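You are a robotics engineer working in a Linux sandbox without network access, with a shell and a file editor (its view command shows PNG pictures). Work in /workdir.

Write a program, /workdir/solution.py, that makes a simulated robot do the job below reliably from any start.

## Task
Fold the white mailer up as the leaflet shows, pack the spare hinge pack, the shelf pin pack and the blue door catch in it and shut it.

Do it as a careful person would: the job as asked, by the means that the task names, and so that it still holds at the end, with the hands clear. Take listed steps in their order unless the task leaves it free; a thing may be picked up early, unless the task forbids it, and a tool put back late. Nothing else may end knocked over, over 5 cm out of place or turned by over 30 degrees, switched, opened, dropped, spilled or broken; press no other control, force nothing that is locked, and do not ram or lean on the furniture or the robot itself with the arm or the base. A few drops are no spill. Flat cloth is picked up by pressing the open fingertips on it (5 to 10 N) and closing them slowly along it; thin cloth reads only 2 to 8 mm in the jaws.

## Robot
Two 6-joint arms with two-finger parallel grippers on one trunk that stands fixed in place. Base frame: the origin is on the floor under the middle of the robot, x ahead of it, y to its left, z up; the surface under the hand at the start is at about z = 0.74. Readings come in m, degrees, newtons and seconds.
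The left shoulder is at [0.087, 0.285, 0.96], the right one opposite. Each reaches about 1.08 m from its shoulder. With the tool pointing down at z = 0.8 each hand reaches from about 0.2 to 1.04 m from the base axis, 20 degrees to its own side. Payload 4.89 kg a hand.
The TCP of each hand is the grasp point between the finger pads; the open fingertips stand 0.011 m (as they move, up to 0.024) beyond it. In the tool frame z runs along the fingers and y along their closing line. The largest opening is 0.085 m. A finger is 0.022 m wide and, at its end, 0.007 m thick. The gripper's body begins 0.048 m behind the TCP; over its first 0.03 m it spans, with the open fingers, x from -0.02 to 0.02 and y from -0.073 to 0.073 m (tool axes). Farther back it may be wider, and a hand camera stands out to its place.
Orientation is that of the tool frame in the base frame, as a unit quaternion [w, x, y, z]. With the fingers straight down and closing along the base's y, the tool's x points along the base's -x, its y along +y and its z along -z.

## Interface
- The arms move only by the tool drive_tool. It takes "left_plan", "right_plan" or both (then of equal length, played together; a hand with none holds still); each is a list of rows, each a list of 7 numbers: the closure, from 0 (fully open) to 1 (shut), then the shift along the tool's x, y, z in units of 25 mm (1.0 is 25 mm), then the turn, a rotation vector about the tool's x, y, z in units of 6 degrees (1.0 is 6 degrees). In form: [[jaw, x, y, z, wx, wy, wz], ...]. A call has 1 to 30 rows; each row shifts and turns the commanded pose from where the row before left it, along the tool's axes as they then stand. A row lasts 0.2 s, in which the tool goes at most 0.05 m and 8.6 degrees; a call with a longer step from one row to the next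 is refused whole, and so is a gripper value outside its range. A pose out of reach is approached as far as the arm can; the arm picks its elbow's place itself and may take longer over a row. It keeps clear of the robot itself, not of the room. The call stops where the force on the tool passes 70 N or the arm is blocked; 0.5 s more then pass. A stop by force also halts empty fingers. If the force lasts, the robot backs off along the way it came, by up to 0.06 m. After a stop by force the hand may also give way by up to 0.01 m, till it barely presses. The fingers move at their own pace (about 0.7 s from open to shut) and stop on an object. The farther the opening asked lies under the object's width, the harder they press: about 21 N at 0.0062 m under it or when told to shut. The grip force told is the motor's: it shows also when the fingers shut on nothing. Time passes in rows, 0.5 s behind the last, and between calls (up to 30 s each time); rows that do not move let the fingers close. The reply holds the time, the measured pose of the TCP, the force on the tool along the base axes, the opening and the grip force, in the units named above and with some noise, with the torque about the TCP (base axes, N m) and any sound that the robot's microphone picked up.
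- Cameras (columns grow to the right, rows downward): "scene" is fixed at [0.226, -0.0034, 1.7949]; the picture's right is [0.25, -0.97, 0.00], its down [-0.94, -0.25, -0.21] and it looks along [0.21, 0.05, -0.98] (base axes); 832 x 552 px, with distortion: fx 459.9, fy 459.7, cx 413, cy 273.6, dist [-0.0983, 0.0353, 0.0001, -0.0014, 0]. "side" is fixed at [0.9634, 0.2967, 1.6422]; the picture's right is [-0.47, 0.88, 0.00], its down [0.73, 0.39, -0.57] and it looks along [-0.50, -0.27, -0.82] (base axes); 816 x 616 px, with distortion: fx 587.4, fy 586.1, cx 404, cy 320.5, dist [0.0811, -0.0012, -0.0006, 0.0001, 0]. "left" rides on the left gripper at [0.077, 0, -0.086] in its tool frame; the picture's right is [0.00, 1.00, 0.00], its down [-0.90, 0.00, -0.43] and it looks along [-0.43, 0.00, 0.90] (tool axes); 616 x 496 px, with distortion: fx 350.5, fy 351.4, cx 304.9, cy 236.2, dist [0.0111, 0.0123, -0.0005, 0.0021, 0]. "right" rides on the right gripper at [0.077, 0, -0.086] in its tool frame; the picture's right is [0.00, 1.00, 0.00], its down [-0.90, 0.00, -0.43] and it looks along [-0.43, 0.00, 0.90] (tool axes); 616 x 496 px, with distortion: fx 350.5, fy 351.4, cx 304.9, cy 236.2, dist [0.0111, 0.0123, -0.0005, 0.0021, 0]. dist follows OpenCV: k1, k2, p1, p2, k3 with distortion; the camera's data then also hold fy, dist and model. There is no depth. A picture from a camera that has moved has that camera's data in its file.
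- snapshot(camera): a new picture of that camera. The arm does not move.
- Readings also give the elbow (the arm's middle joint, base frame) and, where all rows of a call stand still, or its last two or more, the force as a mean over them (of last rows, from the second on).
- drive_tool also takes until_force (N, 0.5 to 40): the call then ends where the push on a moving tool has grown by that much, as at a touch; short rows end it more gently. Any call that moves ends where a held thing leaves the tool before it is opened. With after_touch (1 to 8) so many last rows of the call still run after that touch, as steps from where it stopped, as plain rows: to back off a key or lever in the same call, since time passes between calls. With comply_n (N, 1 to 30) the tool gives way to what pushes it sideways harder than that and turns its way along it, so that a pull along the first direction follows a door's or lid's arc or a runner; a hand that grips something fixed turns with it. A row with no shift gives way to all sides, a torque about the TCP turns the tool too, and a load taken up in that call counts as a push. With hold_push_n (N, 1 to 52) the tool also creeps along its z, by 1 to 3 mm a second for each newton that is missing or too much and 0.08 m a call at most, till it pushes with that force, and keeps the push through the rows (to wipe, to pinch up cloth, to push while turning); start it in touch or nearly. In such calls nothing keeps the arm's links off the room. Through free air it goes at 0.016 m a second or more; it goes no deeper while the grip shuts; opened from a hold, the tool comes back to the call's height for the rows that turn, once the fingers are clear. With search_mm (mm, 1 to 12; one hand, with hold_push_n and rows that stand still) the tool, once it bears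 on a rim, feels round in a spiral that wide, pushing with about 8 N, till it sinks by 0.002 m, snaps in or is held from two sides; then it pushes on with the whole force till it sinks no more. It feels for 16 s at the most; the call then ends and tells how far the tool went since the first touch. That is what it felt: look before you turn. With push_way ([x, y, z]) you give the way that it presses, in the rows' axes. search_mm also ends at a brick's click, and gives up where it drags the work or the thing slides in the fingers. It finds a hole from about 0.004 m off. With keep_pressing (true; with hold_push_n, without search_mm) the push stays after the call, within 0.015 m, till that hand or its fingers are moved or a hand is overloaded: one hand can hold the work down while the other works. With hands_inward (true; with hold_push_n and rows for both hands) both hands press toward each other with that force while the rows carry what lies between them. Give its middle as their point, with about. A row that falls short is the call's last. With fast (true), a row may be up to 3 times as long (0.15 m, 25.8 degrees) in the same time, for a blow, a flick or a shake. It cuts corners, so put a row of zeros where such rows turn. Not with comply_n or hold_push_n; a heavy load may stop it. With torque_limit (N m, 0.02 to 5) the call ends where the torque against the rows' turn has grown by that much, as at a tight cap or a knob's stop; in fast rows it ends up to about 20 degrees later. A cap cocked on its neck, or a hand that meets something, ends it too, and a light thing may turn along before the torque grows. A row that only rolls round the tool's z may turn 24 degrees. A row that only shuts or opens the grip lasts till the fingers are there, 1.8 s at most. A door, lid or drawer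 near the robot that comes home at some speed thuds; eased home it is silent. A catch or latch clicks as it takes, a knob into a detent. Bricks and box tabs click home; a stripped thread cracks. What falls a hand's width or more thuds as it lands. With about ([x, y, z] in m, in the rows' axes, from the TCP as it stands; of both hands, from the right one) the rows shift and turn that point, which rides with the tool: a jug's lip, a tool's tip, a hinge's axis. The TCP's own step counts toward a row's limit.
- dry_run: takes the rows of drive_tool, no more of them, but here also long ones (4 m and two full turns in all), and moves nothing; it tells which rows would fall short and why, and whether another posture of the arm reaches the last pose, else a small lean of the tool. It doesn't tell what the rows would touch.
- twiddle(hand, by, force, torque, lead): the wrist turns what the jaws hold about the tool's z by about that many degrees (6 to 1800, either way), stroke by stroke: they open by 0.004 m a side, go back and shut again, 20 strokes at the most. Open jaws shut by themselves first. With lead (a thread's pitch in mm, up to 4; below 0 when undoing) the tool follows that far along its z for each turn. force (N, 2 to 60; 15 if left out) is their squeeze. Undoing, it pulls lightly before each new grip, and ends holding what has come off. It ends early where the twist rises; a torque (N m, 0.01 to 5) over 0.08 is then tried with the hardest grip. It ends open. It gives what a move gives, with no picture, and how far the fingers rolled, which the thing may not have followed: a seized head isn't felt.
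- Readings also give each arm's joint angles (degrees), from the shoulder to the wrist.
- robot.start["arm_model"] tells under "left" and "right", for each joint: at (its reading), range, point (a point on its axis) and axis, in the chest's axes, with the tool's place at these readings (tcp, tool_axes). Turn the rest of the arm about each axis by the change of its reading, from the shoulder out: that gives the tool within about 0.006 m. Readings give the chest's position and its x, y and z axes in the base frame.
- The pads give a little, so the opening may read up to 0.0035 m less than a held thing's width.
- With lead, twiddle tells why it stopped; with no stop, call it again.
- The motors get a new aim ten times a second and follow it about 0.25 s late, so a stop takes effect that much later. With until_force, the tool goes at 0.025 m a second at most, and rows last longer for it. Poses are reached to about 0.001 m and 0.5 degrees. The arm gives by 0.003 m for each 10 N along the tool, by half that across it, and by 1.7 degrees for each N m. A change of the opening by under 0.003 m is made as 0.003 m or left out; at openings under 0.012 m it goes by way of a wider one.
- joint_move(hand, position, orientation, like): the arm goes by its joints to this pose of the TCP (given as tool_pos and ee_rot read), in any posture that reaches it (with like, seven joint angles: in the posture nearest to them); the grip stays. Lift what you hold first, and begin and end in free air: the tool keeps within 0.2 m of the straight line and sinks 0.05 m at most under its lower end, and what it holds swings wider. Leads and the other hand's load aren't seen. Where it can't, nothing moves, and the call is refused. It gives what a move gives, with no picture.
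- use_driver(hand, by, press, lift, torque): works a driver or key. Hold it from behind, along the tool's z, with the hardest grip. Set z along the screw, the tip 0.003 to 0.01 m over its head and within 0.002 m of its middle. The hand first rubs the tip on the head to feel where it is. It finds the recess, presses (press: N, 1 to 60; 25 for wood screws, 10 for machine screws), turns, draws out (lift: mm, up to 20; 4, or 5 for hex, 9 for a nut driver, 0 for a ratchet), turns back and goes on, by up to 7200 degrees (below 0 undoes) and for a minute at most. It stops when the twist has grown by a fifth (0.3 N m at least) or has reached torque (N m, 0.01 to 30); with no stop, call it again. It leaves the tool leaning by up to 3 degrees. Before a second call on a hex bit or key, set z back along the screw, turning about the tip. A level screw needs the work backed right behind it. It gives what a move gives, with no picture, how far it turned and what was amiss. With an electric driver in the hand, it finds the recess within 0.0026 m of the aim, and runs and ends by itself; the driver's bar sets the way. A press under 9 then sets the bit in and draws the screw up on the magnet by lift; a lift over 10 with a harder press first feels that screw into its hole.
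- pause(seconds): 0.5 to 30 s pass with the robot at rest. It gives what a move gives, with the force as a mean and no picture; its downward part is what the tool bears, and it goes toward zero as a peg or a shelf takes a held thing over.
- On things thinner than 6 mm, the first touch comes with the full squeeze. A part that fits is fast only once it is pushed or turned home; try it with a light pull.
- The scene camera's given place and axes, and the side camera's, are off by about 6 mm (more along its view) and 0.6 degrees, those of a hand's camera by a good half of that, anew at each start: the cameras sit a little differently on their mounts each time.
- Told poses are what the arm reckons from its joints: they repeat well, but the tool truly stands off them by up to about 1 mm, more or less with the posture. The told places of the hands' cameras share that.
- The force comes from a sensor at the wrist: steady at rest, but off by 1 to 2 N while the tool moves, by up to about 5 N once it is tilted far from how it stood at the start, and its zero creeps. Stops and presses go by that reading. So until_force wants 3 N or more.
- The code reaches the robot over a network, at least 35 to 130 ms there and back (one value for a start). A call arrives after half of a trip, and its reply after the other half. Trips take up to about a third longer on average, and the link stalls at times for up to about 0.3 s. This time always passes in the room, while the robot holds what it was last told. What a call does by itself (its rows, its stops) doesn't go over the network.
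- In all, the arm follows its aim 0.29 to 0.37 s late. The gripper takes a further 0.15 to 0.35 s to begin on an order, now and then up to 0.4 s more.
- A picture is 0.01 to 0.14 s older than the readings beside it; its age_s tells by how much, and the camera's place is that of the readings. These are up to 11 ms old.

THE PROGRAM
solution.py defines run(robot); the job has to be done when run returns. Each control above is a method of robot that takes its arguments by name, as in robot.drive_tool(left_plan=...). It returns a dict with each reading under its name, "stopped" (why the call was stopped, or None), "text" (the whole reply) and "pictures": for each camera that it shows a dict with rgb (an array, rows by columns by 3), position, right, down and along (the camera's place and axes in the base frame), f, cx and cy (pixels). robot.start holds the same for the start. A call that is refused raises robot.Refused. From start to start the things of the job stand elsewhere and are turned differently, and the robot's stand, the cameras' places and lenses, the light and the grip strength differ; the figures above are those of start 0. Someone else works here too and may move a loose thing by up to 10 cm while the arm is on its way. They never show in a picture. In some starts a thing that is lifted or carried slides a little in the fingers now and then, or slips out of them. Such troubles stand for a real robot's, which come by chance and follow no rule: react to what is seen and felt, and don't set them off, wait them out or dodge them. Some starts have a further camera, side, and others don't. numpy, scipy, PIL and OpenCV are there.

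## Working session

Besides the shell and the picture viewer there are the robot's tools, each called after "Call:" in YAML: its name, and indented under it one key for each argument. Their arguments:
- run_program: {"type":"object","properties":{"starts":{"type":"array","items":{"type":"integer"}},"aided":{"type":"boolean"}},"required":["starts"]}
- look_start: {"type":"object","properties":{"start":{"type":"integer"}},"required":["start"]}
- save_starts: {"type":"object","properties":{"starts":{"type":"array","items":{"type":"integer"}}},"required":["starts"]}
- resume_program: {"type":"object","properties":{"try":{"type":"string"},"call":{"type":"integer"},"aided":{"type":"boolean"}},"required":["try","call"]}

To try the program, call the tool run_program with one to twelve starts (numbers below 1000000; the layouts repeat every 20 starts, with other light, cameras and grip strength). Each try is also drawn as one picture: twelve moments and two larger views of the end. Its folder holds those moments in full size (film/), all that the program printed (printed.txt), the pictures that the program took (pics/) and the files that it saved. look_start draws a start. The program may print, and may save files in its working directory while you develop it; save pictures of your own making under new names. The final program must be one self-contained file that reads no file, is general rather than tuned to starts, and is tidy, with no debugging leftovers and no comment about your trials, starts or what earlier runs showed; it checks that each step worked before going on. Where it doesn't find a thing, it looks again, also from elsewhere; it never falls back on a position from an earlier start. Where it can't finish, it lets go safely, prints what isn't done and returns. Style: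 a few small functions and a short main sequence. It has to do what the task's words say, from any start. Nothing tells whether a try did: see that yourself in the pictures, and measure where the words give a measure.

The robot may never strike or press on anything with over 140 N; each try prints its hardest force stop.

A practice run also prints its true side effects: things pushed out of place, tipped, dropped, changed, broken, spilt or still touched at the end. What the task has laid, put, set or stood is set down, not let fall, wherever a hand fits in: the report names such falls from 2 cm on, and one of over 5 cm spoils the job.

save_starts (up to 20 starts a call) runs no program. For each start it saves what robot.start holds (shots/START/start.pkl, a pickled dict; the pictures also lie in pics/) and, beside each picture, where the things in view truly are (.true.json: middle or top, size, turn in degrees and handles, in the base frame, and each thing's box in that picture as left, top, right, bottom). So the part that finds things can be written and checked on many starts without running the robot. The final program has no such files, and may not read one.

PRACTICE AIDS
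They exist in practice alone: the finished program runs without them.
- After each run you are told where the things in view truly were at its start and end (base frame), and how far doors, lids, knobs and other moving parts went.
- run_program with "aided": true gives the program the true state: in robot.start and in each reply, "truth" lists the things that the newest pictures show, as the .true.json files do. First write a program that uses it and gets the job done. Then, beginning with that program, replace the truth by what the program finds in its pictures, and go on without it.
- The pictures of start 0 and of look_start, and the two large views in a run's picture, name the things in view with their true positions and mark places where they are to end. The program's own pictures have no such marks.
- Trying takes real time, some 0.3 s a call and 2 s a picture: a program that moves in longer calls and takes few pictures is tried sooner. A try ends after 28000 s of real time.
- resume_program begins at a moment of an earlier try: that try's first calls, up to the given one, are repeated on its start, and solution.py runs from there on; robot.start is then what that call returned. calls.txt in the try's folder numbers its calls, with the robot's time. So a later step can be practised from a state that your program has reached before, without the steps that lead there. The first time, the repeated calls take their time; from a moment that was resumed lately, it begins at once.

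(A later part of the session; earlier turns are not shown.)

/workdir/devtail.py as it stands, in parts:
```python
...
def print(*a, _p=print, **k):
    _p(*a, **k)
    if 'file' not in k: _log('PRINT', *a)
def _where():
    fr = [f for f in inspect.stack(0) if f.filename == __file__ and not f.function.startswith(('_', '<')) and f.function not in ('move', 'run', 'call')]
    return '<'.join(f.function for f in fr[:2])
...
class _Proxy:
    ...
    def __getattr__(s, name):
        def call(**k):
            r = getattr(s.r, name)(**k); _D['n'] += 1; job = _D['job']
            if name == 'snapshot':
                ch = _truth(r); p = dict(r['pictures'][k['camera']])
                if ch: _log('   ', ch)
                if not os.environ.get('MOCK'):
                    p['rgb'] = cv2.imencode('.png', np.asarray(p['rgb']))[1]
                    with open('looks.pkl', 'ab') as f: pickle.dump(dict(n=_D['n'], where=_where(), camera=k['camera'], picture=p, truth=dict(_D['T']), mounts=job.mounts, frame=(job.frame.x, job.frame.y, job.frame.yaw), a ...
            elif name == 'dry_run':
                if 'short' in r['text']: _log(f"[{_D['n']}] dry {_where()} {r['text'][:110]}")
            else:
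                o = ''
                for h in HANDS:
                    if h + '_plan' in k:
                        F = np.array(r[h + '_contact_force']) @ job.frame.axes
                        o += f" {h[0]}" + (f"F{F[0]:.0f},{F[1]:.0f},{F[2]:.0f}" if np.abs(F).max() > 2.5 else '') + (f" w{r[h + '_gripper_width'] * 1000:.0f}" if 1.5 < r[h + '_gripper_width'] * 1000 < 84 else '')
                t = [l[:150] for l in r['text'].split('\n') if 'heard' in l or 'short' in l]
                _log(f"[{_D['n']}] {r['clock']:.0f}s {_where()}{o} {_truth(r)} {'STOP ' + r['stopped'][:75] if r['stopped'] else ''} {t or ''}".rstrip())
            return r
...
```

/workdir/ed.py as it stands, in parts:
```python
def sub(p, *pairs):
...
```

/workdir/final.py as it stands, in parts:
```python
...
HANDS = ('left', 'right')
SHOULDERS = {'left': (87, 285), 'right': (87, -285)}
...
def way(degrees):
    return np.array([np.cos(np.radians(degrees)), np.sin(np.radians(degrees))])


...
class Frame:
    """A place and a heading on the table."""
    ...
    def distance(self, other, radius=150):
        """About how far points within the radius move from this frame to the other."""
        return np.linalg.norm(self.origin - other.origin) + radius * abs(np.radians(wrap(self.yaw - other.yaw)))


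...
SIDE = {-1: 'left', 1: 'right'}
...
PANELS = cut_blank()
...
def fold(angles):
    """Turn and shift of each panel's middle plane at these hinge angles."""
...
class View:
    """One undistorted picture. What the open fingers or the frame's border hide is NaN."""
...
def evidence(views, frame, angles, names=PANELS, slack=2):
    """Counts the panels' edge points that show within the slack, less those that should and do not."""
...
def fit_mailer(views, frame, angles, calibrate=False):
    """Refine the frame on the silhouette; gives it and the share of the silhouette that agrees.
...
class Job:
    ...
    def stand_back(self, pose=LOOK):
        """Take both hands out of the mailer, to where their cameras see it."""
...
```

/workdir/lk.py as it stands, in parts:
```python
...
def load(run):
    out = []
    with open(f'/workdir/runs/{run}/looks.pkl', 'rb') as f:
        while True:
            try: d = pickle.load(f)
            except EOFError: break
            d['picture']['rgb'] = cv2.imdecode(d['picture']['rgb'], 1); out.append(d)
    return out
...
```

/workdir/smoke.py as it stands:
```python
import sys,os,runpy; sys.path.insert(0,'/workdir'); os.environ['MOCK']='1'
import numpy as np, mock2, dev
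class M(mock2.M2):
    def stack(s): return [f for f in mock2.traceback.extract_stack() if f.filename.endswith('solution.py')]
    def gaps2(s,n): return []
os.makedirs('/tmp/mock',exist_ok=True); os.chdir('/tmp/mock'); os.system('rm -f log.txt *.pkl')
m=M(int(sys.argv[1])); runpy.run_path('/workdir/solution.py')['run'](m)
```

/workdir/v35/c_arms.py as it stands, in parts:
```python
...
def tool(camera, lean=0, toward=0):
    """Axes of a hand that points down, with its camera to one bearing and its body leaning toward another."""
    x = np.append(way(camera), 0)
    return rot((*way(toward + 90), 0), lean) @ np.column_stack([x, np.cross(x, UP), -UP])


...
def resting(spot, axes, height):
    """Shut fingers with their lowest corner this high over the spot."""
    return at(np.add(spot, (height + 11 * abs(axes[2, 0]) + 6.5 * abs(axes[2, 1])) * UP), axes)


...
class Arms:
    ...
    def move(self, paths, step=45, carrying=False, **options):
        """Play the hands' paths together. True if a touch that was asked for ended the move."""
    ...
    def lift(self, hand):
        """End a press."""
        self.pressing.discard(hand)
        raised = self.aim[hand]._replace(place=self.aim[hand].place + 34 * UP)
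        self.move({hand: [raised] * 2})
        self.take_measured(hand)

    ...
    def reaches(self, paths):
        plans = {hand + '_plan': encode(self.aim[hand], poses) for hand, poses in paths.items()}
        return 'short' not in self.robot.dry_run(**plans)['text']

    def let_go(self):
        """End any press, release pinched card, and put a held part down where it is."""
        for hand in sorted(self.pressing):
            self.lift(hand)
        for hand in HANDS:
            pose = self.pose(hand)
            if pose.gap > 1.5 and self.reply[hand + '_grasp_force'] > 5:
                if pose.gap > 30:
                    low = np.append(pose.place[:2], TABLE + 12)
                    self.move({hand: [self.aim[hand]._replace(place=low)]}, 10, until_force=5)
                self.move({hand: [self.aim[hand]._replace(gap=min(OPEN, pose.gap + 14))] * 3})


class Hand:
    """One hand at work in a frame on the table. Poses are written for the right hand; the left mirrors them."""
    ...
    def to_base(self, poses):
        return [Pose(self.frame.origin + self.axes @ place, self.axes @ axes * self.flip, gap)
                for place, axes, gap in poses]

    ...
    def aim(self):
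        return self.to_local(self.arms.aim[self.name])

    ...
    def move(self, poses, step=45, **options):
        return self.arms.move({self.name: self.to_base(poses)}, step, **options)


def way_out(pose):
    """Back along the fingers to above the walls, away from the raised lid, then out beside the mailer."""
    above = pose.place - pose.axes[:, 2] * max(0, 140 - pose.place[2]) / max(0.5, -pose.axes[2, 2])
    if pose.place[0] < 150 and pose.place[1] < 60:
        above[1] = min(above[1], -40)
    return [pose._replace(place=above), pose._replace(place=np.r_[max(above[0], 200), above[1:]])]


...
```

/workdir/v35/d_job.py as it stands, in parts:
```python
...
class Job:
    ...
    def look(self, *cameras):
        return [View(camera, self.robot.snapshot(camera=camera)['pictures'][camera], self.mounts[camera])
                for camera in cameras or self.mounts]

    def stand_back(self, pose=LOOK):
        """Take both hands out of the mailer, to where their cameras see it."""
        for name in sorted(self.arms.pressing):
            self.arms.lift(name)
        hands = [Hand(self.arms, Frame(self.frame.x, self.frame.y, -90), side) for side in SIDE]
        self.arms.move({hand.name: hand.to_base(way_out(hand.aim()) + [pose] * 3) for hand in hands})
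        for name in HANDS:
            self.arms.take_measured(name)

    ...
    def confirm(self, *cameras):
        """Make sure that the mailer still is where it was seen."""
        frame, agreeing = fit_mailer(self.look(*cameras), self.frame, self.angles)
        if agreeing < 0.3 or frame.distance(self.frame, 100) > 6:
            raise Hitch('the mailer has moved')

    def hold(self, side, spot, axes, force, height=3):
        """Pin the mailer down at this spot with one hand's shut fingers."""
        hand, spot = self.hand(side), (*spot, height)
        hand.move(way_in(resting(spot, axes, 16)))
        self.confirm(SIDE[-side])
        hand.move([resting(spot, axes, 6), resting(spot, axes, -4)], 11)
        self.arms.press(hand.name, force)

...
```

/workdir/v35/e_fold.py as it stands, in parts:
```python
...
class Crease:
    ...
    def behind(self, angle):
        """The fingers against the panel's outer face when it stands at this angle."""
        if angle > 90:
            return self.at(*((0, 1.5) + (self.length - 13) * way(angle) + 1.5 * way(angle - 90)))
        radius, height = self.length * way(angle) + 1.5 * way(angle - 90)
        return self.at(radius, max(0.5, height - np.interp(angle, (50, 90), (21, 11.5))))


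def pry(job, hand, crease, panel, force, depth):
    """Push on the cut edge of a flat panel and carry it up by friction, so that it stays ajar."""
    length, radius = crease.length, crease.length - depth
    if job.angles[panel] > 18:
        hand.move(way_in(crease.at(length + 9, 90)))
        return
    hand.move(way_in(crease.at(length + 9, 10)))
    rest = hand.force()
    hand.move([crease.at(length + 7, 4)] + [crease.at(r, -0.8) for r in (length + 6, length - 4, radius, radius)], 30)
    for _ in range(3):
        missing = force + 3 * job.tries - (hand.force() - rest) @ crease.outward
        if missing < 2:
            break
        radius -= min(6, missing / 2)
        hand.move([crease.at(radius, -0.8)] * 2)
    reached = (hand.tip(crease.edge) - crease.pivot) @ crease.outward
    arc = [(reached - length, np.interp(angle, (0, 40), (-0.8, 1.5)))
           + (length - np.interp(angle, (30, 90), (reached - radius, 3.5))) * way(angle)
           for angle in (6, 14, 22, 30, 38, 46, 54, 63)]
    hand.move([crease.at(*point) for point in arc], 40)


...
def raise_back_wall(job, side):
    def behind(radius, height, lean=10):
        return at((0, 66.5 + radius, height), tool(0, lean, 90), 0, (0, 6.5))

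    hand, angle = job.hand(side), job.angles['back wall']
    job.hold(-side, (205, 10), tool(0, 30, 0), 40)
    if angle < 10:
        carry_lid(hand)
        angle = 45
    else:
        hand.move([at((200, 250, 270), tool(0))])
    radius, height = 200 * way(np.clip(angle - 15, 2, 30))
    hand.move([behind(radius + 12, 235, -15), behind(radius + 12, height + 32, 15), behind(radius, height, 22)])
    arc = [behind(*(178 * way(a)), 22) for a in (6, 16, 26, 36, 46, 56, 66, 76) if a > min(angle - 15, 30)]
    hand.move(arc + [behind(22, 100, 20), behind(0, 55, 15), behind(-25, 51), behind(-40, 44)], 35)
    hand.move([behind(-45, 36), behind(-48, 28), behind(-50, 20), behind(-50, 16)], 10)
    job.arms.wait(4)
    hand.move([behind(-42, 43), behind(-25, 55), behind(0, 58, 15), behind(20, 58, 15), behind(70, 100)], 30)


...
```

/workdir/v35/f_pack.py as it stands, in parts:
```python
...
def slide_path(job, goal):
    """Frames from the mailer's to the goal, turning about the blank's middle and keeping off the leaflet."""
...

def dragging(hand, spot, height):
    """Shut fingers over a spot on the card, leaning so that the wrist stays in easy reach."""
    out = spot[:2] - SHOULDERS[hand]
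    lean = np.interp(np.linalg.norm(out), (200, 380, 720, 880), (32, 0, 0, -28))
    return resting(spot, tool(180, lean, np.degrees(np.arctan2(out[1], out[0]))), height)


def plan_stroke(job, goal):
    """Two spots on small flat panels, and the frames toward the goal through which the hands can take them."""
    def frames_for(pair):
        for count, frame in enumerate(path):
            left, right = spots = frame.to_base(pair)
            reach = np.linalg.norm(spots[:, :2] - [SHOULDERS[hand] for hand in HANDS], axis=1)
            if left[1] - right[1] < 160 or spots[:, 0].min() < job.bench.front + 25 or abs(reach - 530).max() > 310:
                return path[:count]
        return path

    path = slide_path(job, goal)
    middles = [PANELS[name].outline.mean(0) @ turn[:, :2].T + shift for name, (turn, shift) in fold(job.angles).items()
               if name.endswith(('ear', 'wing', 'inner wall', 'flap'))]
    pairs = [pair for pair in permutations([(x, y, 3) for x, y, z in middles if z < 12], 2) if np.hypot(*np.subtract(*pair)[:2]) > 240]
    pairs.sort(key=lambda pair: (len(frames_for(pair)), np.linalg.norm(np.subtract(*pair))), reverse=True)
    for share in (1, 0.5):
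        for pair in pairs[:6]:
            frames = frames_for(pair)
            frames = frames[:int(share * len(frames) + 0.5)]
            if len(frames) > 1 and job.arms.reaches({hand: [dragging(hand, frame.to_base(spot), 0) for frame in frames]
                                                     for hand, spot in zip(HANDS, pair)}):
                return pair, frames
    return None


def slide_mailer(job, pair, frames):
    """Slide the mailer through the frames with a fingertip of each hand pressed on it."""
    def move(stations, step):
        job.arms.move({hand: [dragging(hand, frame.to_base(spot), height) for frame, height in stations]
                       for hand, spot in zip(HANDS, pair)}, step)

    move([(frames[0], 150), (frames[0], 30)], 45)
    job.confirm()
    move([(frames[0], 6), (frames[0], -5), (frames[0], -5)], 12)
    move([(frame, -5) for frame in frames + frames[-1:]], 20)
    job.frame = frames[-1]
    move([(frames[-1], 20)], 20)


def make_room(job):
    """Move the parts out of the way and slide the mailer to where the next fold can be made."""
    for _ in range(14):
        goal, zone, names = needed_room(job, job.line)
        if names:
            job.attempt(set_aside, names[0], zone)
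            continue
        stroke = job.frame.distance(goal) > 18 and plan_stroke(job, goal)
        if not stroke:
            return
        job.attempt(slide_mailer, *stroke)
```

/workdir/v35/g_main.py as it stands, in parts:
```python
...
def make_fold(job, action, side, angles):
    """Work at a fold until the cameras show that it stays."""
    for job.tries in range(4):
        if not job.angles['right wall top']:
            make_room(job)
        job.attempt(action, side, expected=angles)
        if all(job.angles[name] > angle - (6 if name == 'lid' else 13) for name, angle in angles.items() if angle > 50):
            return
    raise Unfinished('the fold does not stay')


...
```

```bash
cd /workdir && cat t5.py | head -30; cat > t9.py <<'EOF'
from t5 import *
import pickle
R=[]; rng=np.random.default_rng(0)
for run in sys.argv[2:]:
    L=[d for d in load(run) if 'confirm' in d['where']]
    groups=[]
    for d in L:
        if groups and d['n']==groups[-1][-1]['n']+1: groups[-1].append(d)
        else: groups.append([d])
    for g in groups:
        if len(g)>1 and rng.random()<0.5: continue
        d=g[0]; F=Frame(*d['frame']); A=d['angles']
        V=[View(x['camera'],x['picture'],x['mounts'][x['camera']].copy()) for x in g]
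        for v,tag in ([(V,'hand')] if len(g)==1 else [(V,'all'),(V[:1],'scene')]):
            for r in (0,12,12,25,25,50,50,90):
                a=rng.uniform(0,360); G=Frame(F.x+r*way(a)[0],F.y+r*way(a)[1],F.yaw)
                f,q=fit_mailer(v,G,A)
                R.append((run[4:],d['n'],tag,r,evidence(v,G,A),evidence(v,f,A),q,f.distance(G,100)))
pickle.dump(R,open(sys.argv[1],'wb'))
EOF
export OMP_NUM_THREADS=1; ./build >/dev/null; (python3 t9.py /tmp/c1.pkl 035_start9 035_start123 035_start2 035_start16 & python3 t9.py /tmp/c2.pkl 035_start246 035_start0 035_start254 035_start127; wait)
python3 - <<'EOF'
import pickle,numpy as np
R=pickle.load(open('/tmp/c1.pkl','rb'))+pickle.load(open('/tmp/c2.pkl','rb'))
for tag in ('hand','all','scene'):
    for r in (0,12,25,50,90):
        X=np.array([x[4:] for x in R if x[2]==tag and x[3]==r]); P=(0,5,50,95,100)
        print(tag,r,len(X),'e0',np.percentile(X[:,0],P).round(0),'gain',np.percentile(X[:,1]-X[:,0],P).round(0),'q',np.percentile(X[:,2],P).round(2),'d',np.percentile(X[:,3],P).round(0))
print([(x[0],x[1],*np.round(x[4:],1)) for x in sorted([x for x in R if x[2]=='hand' and x[3]==0],key=lambda x:x[4])[:8]])
EOF
```

```text
import sys, time; from lk import load
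from final import *
from lib import true_frame, SHORT
def surveys(run):
    L = load(run)
    for i in range(len(L) - 2):
        if [d['camera'] for d in L[i:i + 3]] == ['scene', 'left', 'right'] and 'survey' in L[i]['where']:
            d = L[i + 2]; T = d['truth']; M = true_frame(T)
            yield d['n'], [View(e['camera'], e['picture'], d['mounts'][e['camera']].copy()) for e in L[i:i + 3]], Frame(M.o[0] * 1000, M.o[1] * 1000, M.yaw), {k: T['white mailer ' + k]['now'] for k in SHORT if 'white mailer ' + k in T}, Frame(*d['frame']), d['angles']
if __name__ == '__main__':
  for run in sys.argv[1:]:
    for n, views, G, A, F0, A0 in surveys(run):
        if F0.distance(G) > 40: continue
        if max(A.values()) < 5: continue
        t = time.time(); F, q0 = fit_mailer(views, F0, A0); E = fit_hinges(views, F, A0, list(PANELS)[1:]); F, q = fit_mailer(views, F, E)
        d = G.to_local(F.origin)
        print(run[4:], n, f'{time.time() - t:.1f}s q{q0:.2f}>{q:.2f} ev{evidence(views, F, E):.0f}/{evidence(views, G, A):.0f} err {d[0]:.1f} {d[1]:.1f} {wrap(F.yaw - G.yaw):.2f}', ' '.join(f'{SHORT[k]}:{E[k]:.0f}/{A[k]:.0f}' for k in A if abs(E[k] - A[k]) > 5), flush=True)
hand 0 85 e0 [ 66.  82. 107. 146. 165.] gain [-46. -25.  -0.   7.  11.] q [0.39 0.41 0.67 0.89 0.92] d [ 0.  0.  1.  9. 13.]
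hand 12 170 e0 [-129. -102.  -47.   29.   46.] gain [ 60.  84. 152. 220. 266.] q [0.39 0.41 0.67 0.89 0.92] d [10. 11. 12. 18. 25.]
hand 25 170 e0 [-134. -124.  -93.  -26.   19.] gain [-10.  40. 187. 239. 276.] q [0.11 0.22 0.65 0.88 0.92] d [ 8. 17. 25. 29. 34.]
hand 50 170 e0 [-148. -130.  -95.  -62.  -37.] gain [-46.  -2.  31. 208. 241.] q [0.   0.03 0.17 0.77 0.87] d [  0.   8.  29.  52. 147.]
hand 90 85 e0 [-164. -123.  -93.  -67.  -38.] gain [-45. -13.  16.  73. 125.] q [0.   0.   0.1  0.28 0.41] d [ 0.  0. 26. 78. 95.]
all 0 30 e0 [ 85.  90. 145. 174. 177.] gain [-2. -1.  2. 20. 26.] q [0.56 0.58 0.7  0.79 0.81] d [0. 0. 1. 2. 2.]
all 12 60 e0 [-158. -129.  -54.   29.   49.] gain [ 92. 105. 183. 285. 310.] q [0.56 0.58 0.7  0.78 0.82] d [11. 11. 12. 13. 13.]
all 25 60 e0 [-195. -190. -149.  -28.   14.] gain [ 39. 146. 275. 347. 369.] q [0.31 0.48 0.7  0.78 0.8 ] d [ 5. 24. 25. 25. 26.]
all 50 60 e0 [-214. -199. -152.  -47.  -16.] gain [-10.   1.  37. 208. 260.] q [0.03 0.05 0.18 0.37 0.69] d [ 3.  5. 14. 49. 50.]
all 90 30 e0 [-203. -190. -151.  -88.  -58.] gain [ -2.   2.  25.  91. 117.] q [0.05 0.05 0.09 0.19 0.21] d [ 5.  7. 20. 32. 36.]
scene 0 30 e0 [ 83.  87. 124. 152. 153.] gain [-1. -0.  0.  1.  1.] q [0.57 0.58 0.77 0.82 0.89] d [0. 0. 0. 1. 1.]
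scene 12 60 e0 [-117. -103.  -10.   83.   93.] gain [ 36.  51. 116. 229. 255.] q [0.57 0.58 0.77 0.82 0.89] d [11. 12. 12. 13. 13.]
scene 25 60 e0 [-146. -136. -100.   35.   52.] gain [ 64. 100. 201. 270. 291.] q [0.57 0.58 0.77 0.82 0.89] d [24. 25. 25. 26. 26.]
scene 50 60 e0 [-158. -151. -111.  -16.   11.] gain [-21.   5.  60. 240. 293.] q [0.09 0.1  0.28 0.81 0.82] d [ 6. 10. 24. 50. 50.]
scene 90 30 e0 [-156. -146. -117.  -66.  -33.] gain [ -8.  -0.  22. 103. 120.] q [0.06 0.07 0.13 0.25 0.26] d [ 5.  9. 21. 36. 38.]
[('start127', 266, np.float64(66.3), np.float64(63.9), np.float64(0.6), np.float64(1.9)), ('start9', 302, np.float64(72.9), np.float64(72.2), np.float64(0.6), np.float64(2.2)), ('start254', 154, np.float64(76.5), np.float64(76.3), np.float64(0.7), np.float64(1.1)), ('start123', 266, np.float64(80.7), np.float64(83.4), np.float64(0.4), np.float64(1.3)), ('start2', 150, np.float64(81.6), np.float64(80.5), np.float64(0.7), np.float64(0.7)), ('start127', 192, np.float64(82.1), np.float64(79.9), np.float64(0.6), np.float64(0.7)), ('start2', 168, np.float64(82.9), np.float64(87.0), np.float64(0.7), np.float64(1.3)), ('start0', 217, np.float64(82.9), np.float64(86.4), np.float64(0.5), np.float64(2.0))]
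```

```bash
cd /workdir && python3 - <<'EOF'
from ed import sub
sub('src/c_arms.py',
 ('''        """End any press, release pinched card, and put a held part down where it is."""
        for hand in sorted(self.pressing):
            self.lift(hand)
''','''        """Release pinched card, and put a held part down where it is."""
'''))
sub('src/d_job.py',
 ('''        """Take both hands out of the mailer, to where their cameras see it."""
        for name in sorted(self.arms.pressing):
            self.arms.lift(name)
        hands = [Hand(self.arms, Frame(self.frame.x, self.frame.y, -90), side) for side in SIDE]
''','''        """Take both hands out of the mailer, one that holds it down last, to where their cameras see it."""
        hands = [Hand(self.arms, Frame(self.frame.x, self.frame.y, -90), side) for side in SIDE]
        for holder, other in permutations(hands):
            if holder.name in self.arms.pressing:
                other.move(way_out(other.aim()))
                self.arms.lift(holder.name)
'''),
 ('''        frame, agreeing = fit_mailer(self.look(*cameras), self.frame, self.angles)
        if agreeing < 0.3 or frame.distance(self.frame, 100) > 6:
''','''        if evidence(self.look(*cameras), self.frame, self.angles) < 25 - 15 * self.tries:
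'''),
 ("resting(spot, axes, -4)], 11)","resting(spot, axes, -4)], 6)"))
sub('src/e_fold.py',
 ("for r in (length + 6, length - 4, radius, radius)], 30)","for r in (length + 6, radius, radius)], 6)"),
 ("force + 3 * job.tries -","force + 3 * min(job.tries, 3) -"),
 ('''for a in (6, 16, 26, 36, 46, 56, 66, 76) if a > min(angle - 15, 30)]
    hand.move(arc + [behind(22, 100, 20), behind(0, 55, 15), behind(-25, 51), behind(-40, 44)], 35)
''','''for a in range(6, 107, 10) if a > min(angle - 15, 30)]
    hand.move(arc + [behind(-33, 125, 22), behind(-10, 80, 18), behind(0, 55, 15), behind(-25, 51), behind(-40, 44)], 35)
'''))
sub('src/f_pack.py',
 (('def plan_stroke','def make_room'),'''def plan_stroke(job, goal):
    """Spots for the hands to press on, and the frames toward the goal through which they can take them.

    Two spots far apart on small flat panels also turn the mailer; one on its base serves where those are out of reach.
    """
    def frames_for(spots):
        for count, frame in enumerate(path):
            places = frame.to_base(list(spots.values()))[:, :2]
            reach = np.linalg.norm(places - [SHOULDERS[hand] for hand in spots], axis=1)
            cramped = (np.diff(places[:, 1]) > -160).any() or abs(reach - 530).max() > 310
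            if cramped or places[:, 0].min() < job.bench.front + 20:
                return path[:count]
        return path

    path = slide_path(job, goal)
    middles = [PANELS[name].outline.mean(0) @ turn[:, :2].T + shift for name, (turn, shift) in fold(job.angles).items()
               if name.endswith(('ear', 'wing', 'inner wall', 'flap'))]
    pairs = [dict(zip(HANDS, pair)) for pair in permutations([np.array([x, y, 3]) for x, y, z in middles if z < 12], 2)]
    pairs = sorted((len(frames_for(pair)), np.linalg.norm(pair['left'] - pair['right']), k, pair) for k, pair in enumerate(pairs))
    choices = [pair for _, span, _, pair in pairs[::-1] if span > 240][:6]
    for share, options in ((1, choices), (0.5, choices), (0.5, [{hand: (0, -30, 3)} for hand in HANDS])):
        for spots in options:
            frames = frames_for(spots)
            frames = frames[:int(share * len(frames) + 0.5)]
            if len(frames) > 1 and job.arms.reaches(dragging(spots, [(frame, 0) for frame in frames])):
                return spots, frames
    return None


def slide_mailer(job, spots, frames):
    """Slide the mailer through the frames under pressed fingertips; slowly, lest they chatter."""
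    job.arms.move(dragging(spots, [(frames[0], 150), (frames[0], 30)]))
    job.confirm()
    job.arms.move(dragging(spots, [(frames[0], 12), (frames[0], -5)] + [(frame, -5) for frame in frames + frames[-1:]]), 8)
    job.frame = frames[-1]
    job.arms.move(dragging(spots, [(frames[-1], 20)]), 20)


'''),
 (('def dragging','def plan_stroke'),'''def dragging(spots, stations):
    """Paths of shut fingers over the hands' spots, through frames and heights; they lean to stay in easy reach."""
    def pose(hand, place, height):
        out = place[:2] - SHOULDERS[hand]
        lean = np.interp(np.linalg.norm(out), (200, 380, 720, 880), (32, 0, 0, -28))
        return resting(place, tool(180, lean, np.degrees(np.arctan2(out[1], out[0]))), height)

    return {hand: [pose(hand, frame.to_base(spot), height) for frame, height in stations] for hand, spot in spots.items()}


'''))
sub('src/g_main.py',("for job.tries in range(4):","for job.tries in range(6):"))
sub('devtail.py',("""                    if h + '_plan' in k:""","""                    if h + '_plan' in k or (h in job.arms.pressing and 'pry' in _where()):"""))
EOF
cat ed.py; sed -n 40,120p mock2.py
```

```text
def sub(p, *pairs):
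    s = open(p).read()
    for a, b in pairs:
        if isinstance(a, tuple):
            i = s.index(a[0]); j = s.index(a[1], i) if a[1] else len(s); s = s[:i] + b + s[j:]
        else:
            assert s.count(a) == 1, (p, a, s.count(a)); s = s.replace(a, b)
    open(p, 'w').write(s)
        if left_plan and right_plan: assert len(left_plan)==len(right_plan)
        worst={}; said=[]; st=s.stack(); where='<'.join(f'{f.name}:{f.lineno}' for f in st[::-1] if f.name not in('move','run'))[:60]
        for i in range(N):
            for h,plan in (('left',left_plan),('right',right_plan)):
                if not plan: continue
                r=np.array(plan[i]); p,R=s.P[h]
                assert 0<=r[0]<=1 and np.linalg.norm(r[1:4])*0.025<=0.05 and np.linalg.norm(r[4:])*6<=8.6,r
                d=R@r[1:4]*[1,1,0]
                if np.linalg.norm(d)>0.05: s.dir[h]=d/np.linalg.norm(d)
                s.P[h]=(p+R@r[1:4]*0.025,R@Rot.from_rotvec(np.radians(r[4:]*6)).as_matrix()); s.w[h]=0.085*(1-r[0])
                q,e=s.kin[h].ik(*s.P[h],s.q[h]); jump=np.abs(q-s.q[h]).max(); s.q[h]=q
                if (s.bad(h,q,e) or jump>35) and h not in said: said.append(h); print('REACH',where,'row',i,h,q.round(0),round(e,4),round(jump))
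            if FAST!='2':
                for key,d,what in s.gaps2([f.name for f in st]):
                    if d<worst.get(key,(1e9,))[0]: worst[key]=(d,i,what)
        s.t+=0.2*N+0.7
        bad=[f"{k}={v[0]:.0f}@{v[1]}{v[2]}" for k,v in worst.items() if v[0]<{'hands':6,'table':4,'arms':0,'leaflet':12,'card':3}[k.split()[0]]]
        if bad: print('NEAR',where,'|',', '.join(bad).replace('card ','').replace('left ','l.').replace('right ','r.'))
        return s.reply()
    def gaps2(s,names):
        import lib2
        job=s.job; N=lib2.NOM; N['b']=None
        if not FAST and 'slide_mailer' not in names or (not FAST and not s.sliding()):
            N['b']=type('B',(),{'M':lib.Frame(job.frame.x/1e3,job.frame.y/1e3,job.frame.yaw)}); N['ang']={lib.SHORT[k]:v for k,v in job.angles.items() if k in lib.SHORT}
            key=next((n for n in names[::-1] if n in PLAY),None); N['play']=PLAY[key].replace('#','R' if s.side>0 else 'L').split() if key and 'hold' not in names else []
        out=s.gaps()
        for h in s.moving:
            Q=np.vstack(list(geo.hand_points(*s.P[h],s.w[h]).values()))*1e3; L=s.links(h)*1e3
            for P,r in ((Q,0),(L,50)):
                z=P[:,2]-740; d=np.maximum((job.bench.back+0.36*np.minimum(z,265)-P[:,0])*0.94,z-265) if job.bench else [99]
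                out.append(('leaflet '+h,np.min(d)-r,''))
        return out
    def sliding(s): return min(s.P[h][0][2] for h in s.moving)<0.79
def main(n,place=None):
    m=M2(n); m.side=1; Job=S['Job']; T=dev.truth(n); G=lib.true_frame(T); J={}
    def find_blank(job):
        m.job=job; job.frame=Frame(G.o[0]*1e3,G.o[1]*1e3,G.yaw); views=[S['View'](c,m.start['pictures'][c],mt) for c,mt in job.mounts.items()]
        job.frame,_=S['fit_mailer'](views,job.frame,{},True); job.views=views; job.bench=S['Bench'](views,job.frame); job.bench.front=XE[n%20]
        b=job.bench; dy=b.grid[...,1]-b.right; dx=b.grid[...,0]-b.front
        b.clutter=((dy>940)&(dx<390))|(dx>505)|(dx<0)|(dy<0)
        for name in S['PARTS']:
            t=T.get(name); J[name]=Frame(t['centre'][0]*1e3,t['centre'][1]*1e3,t['yaw']) if t else Frame(b.front+250,b.right+150,0)
        job.places=dict(J)
        for pose in (S['OVERVIEWS'][0],S['LOOK']): job.stand_back(pose)
    def survey(job,expected=(),smooth=0):
        job.stand_back(); job.angles.update(expected); job.places={k:J[k] for k in S['PARTS']}
        if os.environ.get('UNTIL') and job.angles[os.environ['UNTIL']]>50: print('start',n,'line',job.line,'dry',m.dry,'time',round(m.t)); sys.exit()
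    Job.find_blank=find_blank; Job.survey=survey; Job.confirm=lambda job,*c:None; Job.look=lambda job,*c:[]
    S['find_part']=lambda views,name,bench:J[name]
    hold=Job.hold
    def hold2(job,side,*a,**k): m.side=-side; return hold(job,side,*a,**k)
    Job.hold=hold2
    pick=S['pick_up']; down=S['set_down']; pose=S['Arms'].pose
    def pick2(job,name):
        S['Arms'].pose=lambda a,h:pose(a,h)._replace(gap=S['PARTS'][name].grip); g=pick(job,name); S['Arms'].pose=pose; J['held']=name
        print('pick',name[:5],'%.0f %.0f %.0f'%(g.frame.x,g.frame.y,g.frame.yaw),'lean',g.lean,end='; '); return g
    def down2(arms,grasp,frame,*a):
        J[J['held']]=Frame(frame.x,frame.y,frame.yaw-grasp.part.turn+90*(grasp.part.turn==0 or 1)); J['in']=len(a)>1
        if len(a)<2: print('aside to %.0f %.0f'%(frame.x,frame.y),end='; ')
        return down(arms,grasp,frame,*a)
    S['pick_up']=pick2; S['set_down']=down2; slide=S['slide_mailer']
    def slide2(job,pair,frames): g=frames[-1]; print('slide %.0f %.0f %.0f > %.0f %.0f %.0f'%(job.frame.x,job.frame.y,job.frame.yaw,g.x,g.y,g.yaw),np.round(pair)[:,:2].astype(int).tolist(),end='; '); slide(job,pair,frames)
    pry=S['pry']
    def pry2(job,hand,crease,*a):
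        mv=hand.move; cnt=[0]
        def mv2(*b,**k): cnt[0]+=1; m.pry=None; m.pry=(hand.axes@crease.outward).view(Truthy) if cnt[0]==2 else 0; return mv(*b,**k)
        hand.move=mv2; pry(job,hand,crease,*a); hand.move=mv; m.pry=0
    S['pry']=pry2
    S['slide_mailer']=slide2; S['lies_in_mailer']=lambda *a:J['in']
    if os.environ.get('LINE'):
        def cl(job): job.line=float(os.environ['LINE'])
        S['choose_line']=cl
    S['run'](m); print('start',n,'calls',m.calls,'time',round(m.t))
if __name__=='__main__': main(int(sys.argv[1]))
```

```bash
cd /workdir && sed -i 's/{hand: (0, -30, 3)}/{hand: (0, -42, 3)}/' src/f_pack.py && sed -i 's/np.round(pair)\[:,:2\]/np.round(list(pair.values()))[:,:2]/' mock2.py && python3 - <<'EOF'
from ed import sub
sub('mock2.py',("job.stand_back(); job.angles.update(expected);","job.stand_back(); job.angles.update(expected)\n        if os.environ.get('NEAR') and 'back wall' in expected: job.frame=Frame(float(os.environ['NEAR']),6,-86)\n       "))
EOF
sed -i 's/^        job.places={k:J/        job.places={k:J/' mock2.py; ./build; export OMP_NUM_THREADS=1; (NEAR=295 UNTIL='front wall' timeout 500 python3 mock2.py 6 > /tmp/m6.txt 2>&1 & UNTIL='front wall' timeout 500 python3 mock2.py 2 > /tmp/m2.txt 2>&1; wait); cat /tmp/m6.txt /tmp/m2.txt | cut -c1-330
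```

```text
1278 solution.py
pick blue  521 -262 -160 lean 10; aside to 609 -297; slide 339 -37 -95 > 377 -10 -90 [[-209, 0], [209, 0]]; slide 295 6 -86 > 405 -2 -88 [[0, -42]]; NEAR slide_mailer:1196<attempt:707<make_room:1213<make_fold:1247 | l.pad-tuck=-1@5, l.link-tuck=-1@7
slide 405 -2 -88 > 515 -10 -90 [[-209, 0], [209, 0]]; NEAR pry:754<raise_front_wall:833<attempt:707<make_fold:1248 | hands=6@2cam
start 6 line -10 dry 5 time 173
pick spare 579 252 -33 lean 10; aside to 777 296; slide 585 -131 -62 > 501 20 -90 [[-209, 0], [209, 0]]; slide 501 20 -90 > 626 20 -90 [[-209, 0], [209, 0]]; NEAR pry:754<raise_front_wall:833<attempt:707<make_fold:1248 | hands=6@2cam
start 2 line 20 dry 4 time 163
```

```bash
cd /workdir && sed -i 's/\[(frames\[0\], 150), (frames\[0\], 30)\]/[(frames[0], 255), (frames[0], 30)]/' src/f_pack.py && ./build; export OMP_NUM_THREADS=1; (NEAR=295 UNTIL='front wall' timeout 500 python3 mock2.py 6 > /tmp/m6.txt 2>&1 & UNTIL='front wall' timeout 500 python3 mock2.py 9 > /tmp/m2.txt 2>&1; wait); cat /tmp/m6.txt /tmp/m2.txt | cut -c1-330; for n in 1 3 4 5 7 10 11 15 17; do FAST=2 UNTIL='front wall' timeout 200 python3 mock2.py $n 2>&1 | grep -i "reach\|error\|Stopped" | cut -c1-200; done; ./build "DEV={}"; python3 smoke.py 3 | tail -3
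```

```text
1278 solution.py
pick blue  521 -262 -160 lean 10; aside to 609 -297; slide 339 -37 -95 > 377 -10 -90 [[-209, 0], [209, 0]]; slide 295 6 -86 > 405 -2 -88 [[0, -42]]; slide 405 -2 -88 > 515 -10 -90 [[-209, 0], [209, 0]]; NEAR pry:754<raise_front_wall:833<attempt:707<make_fold:1248 | hands=6@2cam
start 6 line -10 dry 5 time 174
pick shelf 521 -80 -141 lean 10; aside to 522 -269; pick blue  661 -134 -151 lean 10; aside to 694 -165; slide 622 204 104 > 527 202 187 [[138, -101], [-124, 178]]; slide 527 202 187 > 450 60 270 [[-209, 0], [124, 178]]; slide 450 60 270 > 534 60 270 [[-209, 0], [209, 0]]; NEAR pry:754<raise_front_wall:833<attempt:707<make_fold:
start 9 line 60 dry 7 time 207
1375 solution.py
REACH call:1314<stand_back:632<survey:677<_new:1345<attempt:712<ma row 0 left [   8.   10.  121.  131.   90. -258.] 0.0 0
REACH call:1314<stand_back:632<survey:677<_new:1345<attempt:712<ma row 3 right [  18.   30.   93.   96.   62. -172.] 0.0 4
Stopped: the fold does not stay. Not done: crease the tuck flap, raise the back wall, raise the front wall, fold the left ears in, fold the right ears in, lock the right side, lock the left side, fold the left wing, fold the right wing, pack the spare hinge pack, pack the shelf pin pack, pack the blue door catch, shut the lid.
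```

Call:
run_program:
  starts: [1001,1003,1004,1005,1007,1010,1011,1015,1017,9,246,254]
  aided: true

```text
start 1001: the program ran to its end; ended at 622 s after 306 calls; force stops 0; side effects: none; picture: runs/038_start1001/film.png
truly, at the start (base frame, m): white mailer middle [0.457, 0.094, 0.741], turned -64.0 degrees; spare hinge pack middle [0.502, 0.407, 0.75], turned -25.0 degrees; white mailer inside top [0.46, 0.095, 0.743], turned -64.0 degrees; shelf pin pack middle [0.4, -0.303, 0.749], turned -109.0 degrees; blue door catch middle [0.524, -0.289, 0.748], turned 43.0 degrees; white mailer lid middle [0.631, 0.179, 0.741], turned to -0.0 degrees (shut 90.0, open 0.0); white mailer tuck flap middle [0.715, 0.22, 0.741], turned to -0.0 degrees (shut 90.0, open 0.0); white mailer left lid wing middle [0.58, 0.288, 0.741], turned to 0.0 degrees (shut 90.0, open 0.0); white mailer back wall middle [0.545, 0.137, 0.741], turned to -0.0 degrees (shut 90.0, open 0.0); white mailer left back ear middle [0.484, 0.257, 0.741], turned to 0.0 degrees (shut 90.0, open 0.0); white mailer right lid wing middle [0.686, 0.072, 0.741], turned to 0.0 degrees (shut 90.0, open 0.0); white mailer right back ear middle [0.603, 0.015, 0.741], turned to 0.0 degrees (shut 90.0, open 0.0); mailer leaflet middle [0.884, 0.045, 0.873], turned -90.0 degrees; white mailer left outer wall middle [0.395, 0.219, 0.741], turned to 0.0 degrees (shut 90.0, open 0.0); white mailer right inner wall middle [0.549, -0.094, 0.741], turned to 0.0 degrees (shut 90.0, open 0.0); white mailer left wall top middle [0.38, 0.251, 0.741], turned to 0.0 degrees (shut 90.0, open 0.0)
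truly, at the end (base frame, m): white mailer middle [0.516, 0.02, 0.741], turned -90.0 degrees; spare hinge pack middle [0.517, 0.053, 0.753], turned -1.0 degrees; white mailer inside top [0.52, 0.02, 0.743], turned -90.0 degrees; shelf pin pack middle [0.533, -0.018, 0.752], turned 179.0 degrees; blue door catch middle [0.483, -0.013, 0.751], turned 89.0 degrees; white mailer left wall top middle [0.517, 0.125, 0.805], turned to 89.1 degrees (shut 90.0, open 0.0); white mailer right wall top middle [0.515, -0.085, 0.804], turned to 91.4 degrees (shut 90.0, open 0.0); white mailer left lid wing middle [0.516, 0.115, 0.78], turned to 93.7 degrees (shut 90.0, open 0.0); white mailer right lid wing middle [0.514, -0.075, 0.78], turned to 94.4 degrees (shut 90.0, open 0.0); white mailer left outer wall middle [0.517, 0.128, 0.773], turned to 89.6 degrees (shut 90.0, open 0.0); white mailer right outer wall middle [0.515, -0.089, 0.773], turned to 89.6 degrees (shut 90.0, open 0.0); white mailer left inner wall middle [0.517, 0.121, 0.774], turned to 90.2 degrees (shut 90.0, open 0.0); white mailer right inner wall middle [0.515, -0.082, 0.773], turned to 87.9 degrees (shut 90.0, open 0.0); white mailer right back ear middle [0.551, -0.086, 0.771], turned to 89.6 degrees (shut 90.0, open 0.0); white mailer left back ear middle [0.553, 0.125, 0.771], turned to 89.6 degrees (shut 90.0, open 0.0); white mailer left front ear middle [0.48, 0.125, 0.772], turned to 89.6 degrees (shut 90.0, open 0.0)
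truly, parts that move: white mailer lid turns from 90 (shut) to 0 (open) degrees: -0 at the start, -3.2 to 89.8 on the way, 89.8 at the end; white mailer tuck flap turns from 90 (shut) to 0 (open) degrees: -0 at the start, -0 to 121.4 on the way, 89.8 at the end; white mailer left lid wing turns from 90 (shut) to 0 (open) degrees: 0 at the start, 0 to 166.5 on the way, 93.7 at the end; white mailer back wall turns from 90 (shut) to 0 (open) degrees: -0 at the start, -0 to 156.8 on the way, 91 at the end; white mailer left back ear turns from 90 (shut) to 0 (open) degrees: 0 at the start, -57 to 163.4 on the way, 89.6 at the end; white mailer right lid wing turns from 90 (shut) to 0 (open) degrees: 0 at the start, 0 to 167.7 on the way, 94.4 at the end; white mailer right back ear turns from 90 (shut) to 0 (open) degrees: 0 at the start, -57 to 163.8 on the way, 89.6 at the end; white mailer left outer wall turns from 90 (shut) to 0 (open) degrees: 0 at the start, 0 to 90.5 on the way, 89.6 at the end
The mailer is folded, packed and shut.

start 1003: the program ran to its end; ended at 715 s after 341 calls; force stops 0; side effects: none; picture: runs/038_start1003/film.png
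truly, at the start (base frame, m): white mailer middle [0.528, -0.085, 0.741], turned 4.0 degrees; spare hinge pack middle [0.586, 0.32, 0.75], turned -145.0 degrees; white mailer inside top [0.528, -0.081, 0.743], turned 4.0 degrees; shelf pin pack middle [0.525, -0.32, 0.749], turned -154.0 degrees; blue door catch middle [0.514, -0.453, 0.748], turned -35.0 degrees; white mailer lid middle [0.514, 0.109, 0.741], turned to 0.0 degrees (shut 90.0, open 0.0); white mailer tuck flap middle [0.508, 0.202, 0.741], turned to -0.0 degrees (shut 90.0, open 0.0); white mailer right lid wing middle [0.635, 0.119, 0.741], turned to 0.0 degrees (shut 90.0, open 0.0); white mailer back wall middle [0.521, 0.013, 0.741], turned to -0.0 degrees (shut 90.0, open 0.0); white mailer left lid wing middle [0.394, 0.102, 0.741], turned to 0.0 degrees (shut 90.0, open 0.0); white mailer right back ear middle [0.656, 0.021, 0.741], turned to 0.0 degrees (shut 90.0, open 0.0); white mailer front wall middle [0.535, -0.182, 0.741], turned to 0.0 degrees (shut 90.0, open 0.0); white mailer left back ear middle [0.387, 0.002, 0.741], turned to 0.0 degrees (shut 90.0, open 0.0); white mailer left front ear middle [0.4, -0.191, 0.741], turned to -0.0 degrees (shut 90.0, open 0.0); white mailer right front ear middle [0.669, -0.172, 0.741], turned to -0.0 degrees (shut 90.0, open 0.0); white mailer right outer wall middle [0.668, -0.075, 0.741], turned to 0.0 degrees (shut 90.0, open 0.0)
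truly, at the end (base frame, m): white mailer middle [0.523, 0.024, 0.741], turned -90.0 degrees; spare hinge pack middle [0.527, 0.057, 0.753], turned -179.0 degrees; white mailer inside top [0.527, 0.024, 0.743], turned -90.0 degrees; shelf pin pack middle [0.542, -0.014, 0.752], turned 180.0 degrees; blue door catch middle [0.492, -0.01, 0.751], turned -90.0 degrees; white mailer left wall top middle [0.523, 0.129, 0.804], turned to 92.4 degrees (shut 90.0, open 0.0); white mailer right wall top middle [0.524, -0.081, 0.804], turned to 93.0 degrees (shut 90.0, open 0.0); white mailer left lid wing middle [0.523, 0.119, 0.779], turned to 94.1 degrees (shut 90.0, open 0.0); white mailer right lid wing middle [0.524, -0.071, 0.779], turned to 94.6 degrees (shut 90.0, open 0.0); white mailer right outer wall middle [0.524, -0.085, 0.773], turned to 89.6 degrees (shut 90.0, open 0.0); white mailer left outer wall middle [0.523, 0.132, 0.773], turned to 89.6 degrees (shut 90.0, open 0.0); white mailer left inner wall middle [0.523, 0.125, 0.773], turned to 87.0 degrees (shut 90.0, open 0.0); white mailer right inner wall middle [0.524, -0.078, 0.773], turned to 86.3 degrees (shut 90.0, open 0.0); white mailer left back ear middle [0.559, 0.129, 0.771], turned to 89.6 degrees (shut 90.0, open 0.0); white mailer right back ear middle [0.56, -0.081, 0.771], turned to 89.6 degrees (shut 90.0, open 0.0); white mailer right front ear middle [0.487, -0.082, 0.772], turned to 89.6 degrees (shut 90.0, open 0.0)
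truly, parts that move: white mailer lid turns from 90 (shut) to 0 (open) degrees: 0 at the start, -3.2 to 91.2 on the way, 91.2 at the end; white mailer tuck flap turns from 90 (shut) to 0 (open) degrees: -0 at the start, -0 to 121 on the way, 88.4 at the end; white mailer right lid wing turns from 90 (shut) to 0 (open) degrees: 0 at the start, 0 to 167.9 on the way, 94.6 at the end; white mailer back wall turns from 90 (shut) to 0 (open) degrees: -0 at the start, -0 to 155.6 on the way, 90.9 at the end; white mailer left lid wing turns from 90 (shut) to 0 (open) degrees: 0 at the start, 0 to 166.8 on the way, 94.1 at the end; white mailer right back ear turns from 90 (shut) to 0 (open) degrees: 0 at the start, -52.7 to 163.3 on the way, 89.6 at the end; white mailer front wall turns from 90 (shut) to 0 (open) degrees: 0 at the start, -0.1 to 154.3 on the way, 89.5 at the end; white mailer left back ear turns from 90 (shut) to 0 (open) degrees: 0 at the start, -52.7 to 162.6 on the way, 89.6 at the end
hitch: the tabs did not click
The mailer is folded, packed and shut.

start 1004: the program ran to its end; ended at 627 s after 315 calls; force stops 0; side effects: none; picture: runs/038_start1004/film.png
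truly, at the start (base frame, m): white mailer middle [0.574, -0.01, 0.741], turned -102.0 degrees; spare hinge pack middle [0.536, 0.395, 0.75], turned 120.0 degrees; white mailer inside top [0.578, -0.011, 0.743], turned -102.0 degrees; shelf pin pack middle [0.54, -0.313, 0.749], turned -103.0 degrees; blue door catch middle [0.737, -0.284, 0.748], turned -76.0 degrees; white mailer left inner wall middle [0.617, 0.195, 0.741], turned to 0.0 degrees (shut 90.0, open 0.0); white mailer left wall top middle [0.61, 0.161, 0.741], turned to 0.0 degrees (shut 90.0, open 0.0); white mailer left outer wall middle [0.603, 0.127, 0.741], turned to 0.0 degrees (shut 90.0, open 0.0); white mailer right inner wall middle [0.531, -0.214, 0.741], turned to 0.0 degrees (shut 90.0, open 0.0); white mailer left back ear middle [0.696, 0.102, 0.741], turned to 0.0 degrees (shut 90.0, open 0.0); white mailer right back ear middle [0.641, -0.162, 0.741], turned to 0.0 degrees (shut 90.0, open 0.0); white mailer right wall top middle [0.538, -0.181, 0.741], turned to 0.0 degrees (shut 90.0, open 0.0); white mailer left front ear middle [0.507, 0.142, 0.741], turned to -0.0 degrees (shut 90.0, open 0.0); white mailer right outer wall middle [0.545, -0.147, 0.741], turned to 0.0 degrees (shut 90.0, open 0.0); white mailer right lid wing middle [0.741, -0.168, 0.741], turned to 0.0 degrees (shut 90.0, open 0.0); white mailer left lid wing middle [0.791, 0.068, 0.741], turned to 0.0 degrees (shut 90.0, open 0.0)
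truly, at the end (base frame, m): white mailer middle [0.581, 0.01, 0.741], turned -90.0 degrees; spare hinge pack middle [0.586, 0.044, 0.753], turned 179.0 degrees; white mailer inside top [0.585, 0.01, 0.743], turned -90.0 degrees; shelf pin pack middle [0.6, -0.028, 0.752], turned -180.0 degrees; blue door catch middle [0.549, -0.022, 0.751], turned -90.0 degrees; white mailer left wall top middle [0.581, 0.115, 0.805], turned to 89.0 degrees (shut 90.0, open 0.0); white mailer right wall top middle [0.58, -0.095, 0.805], turned to 88.7 degrees (shut 90.0, open 0.0); white mailer left lid wing middle [0.581, 0.105, 0.779], turned to 94.8 degrees (shut 90.0, open 0.0); white mailer right lid wing middle [0.58, -0.085, 0.779], turned to 95.4 degrees (shut 90.0, open 0.0); white mailer left outer wall middle [0.581, 0.119, 0.773], turned to 89.6 degrees (shut 90.0, open 0.0); white mailer right outer wall middle [0.58, -0.098, 0.773], turned to 89.6 degrees (shut 90.0, open 0.0); white mailer left inner wall middle [0.581, 0.112, 0.774], turned to 90.4 degrees (shut 90.0, open 0.0); white mailer right inner wall middle [0.58, -0.091, 0.774], turned to 90.6 degrees (shut 90.0, open 0.0); white mailer right back ear middle [0.616, -0.095, 0.771], turned to 89.6 degrees (shut 90.0, open 0.0); white mailer left back ear middle [0.617, 0.115, 0.771], turned to 89.6 degrees (shut 90.0, open 0.0); white mailer left front ear middle [0.544, 0.115, 0.772], turned to 89.7 degrees (shut 90.0, open 0.0)
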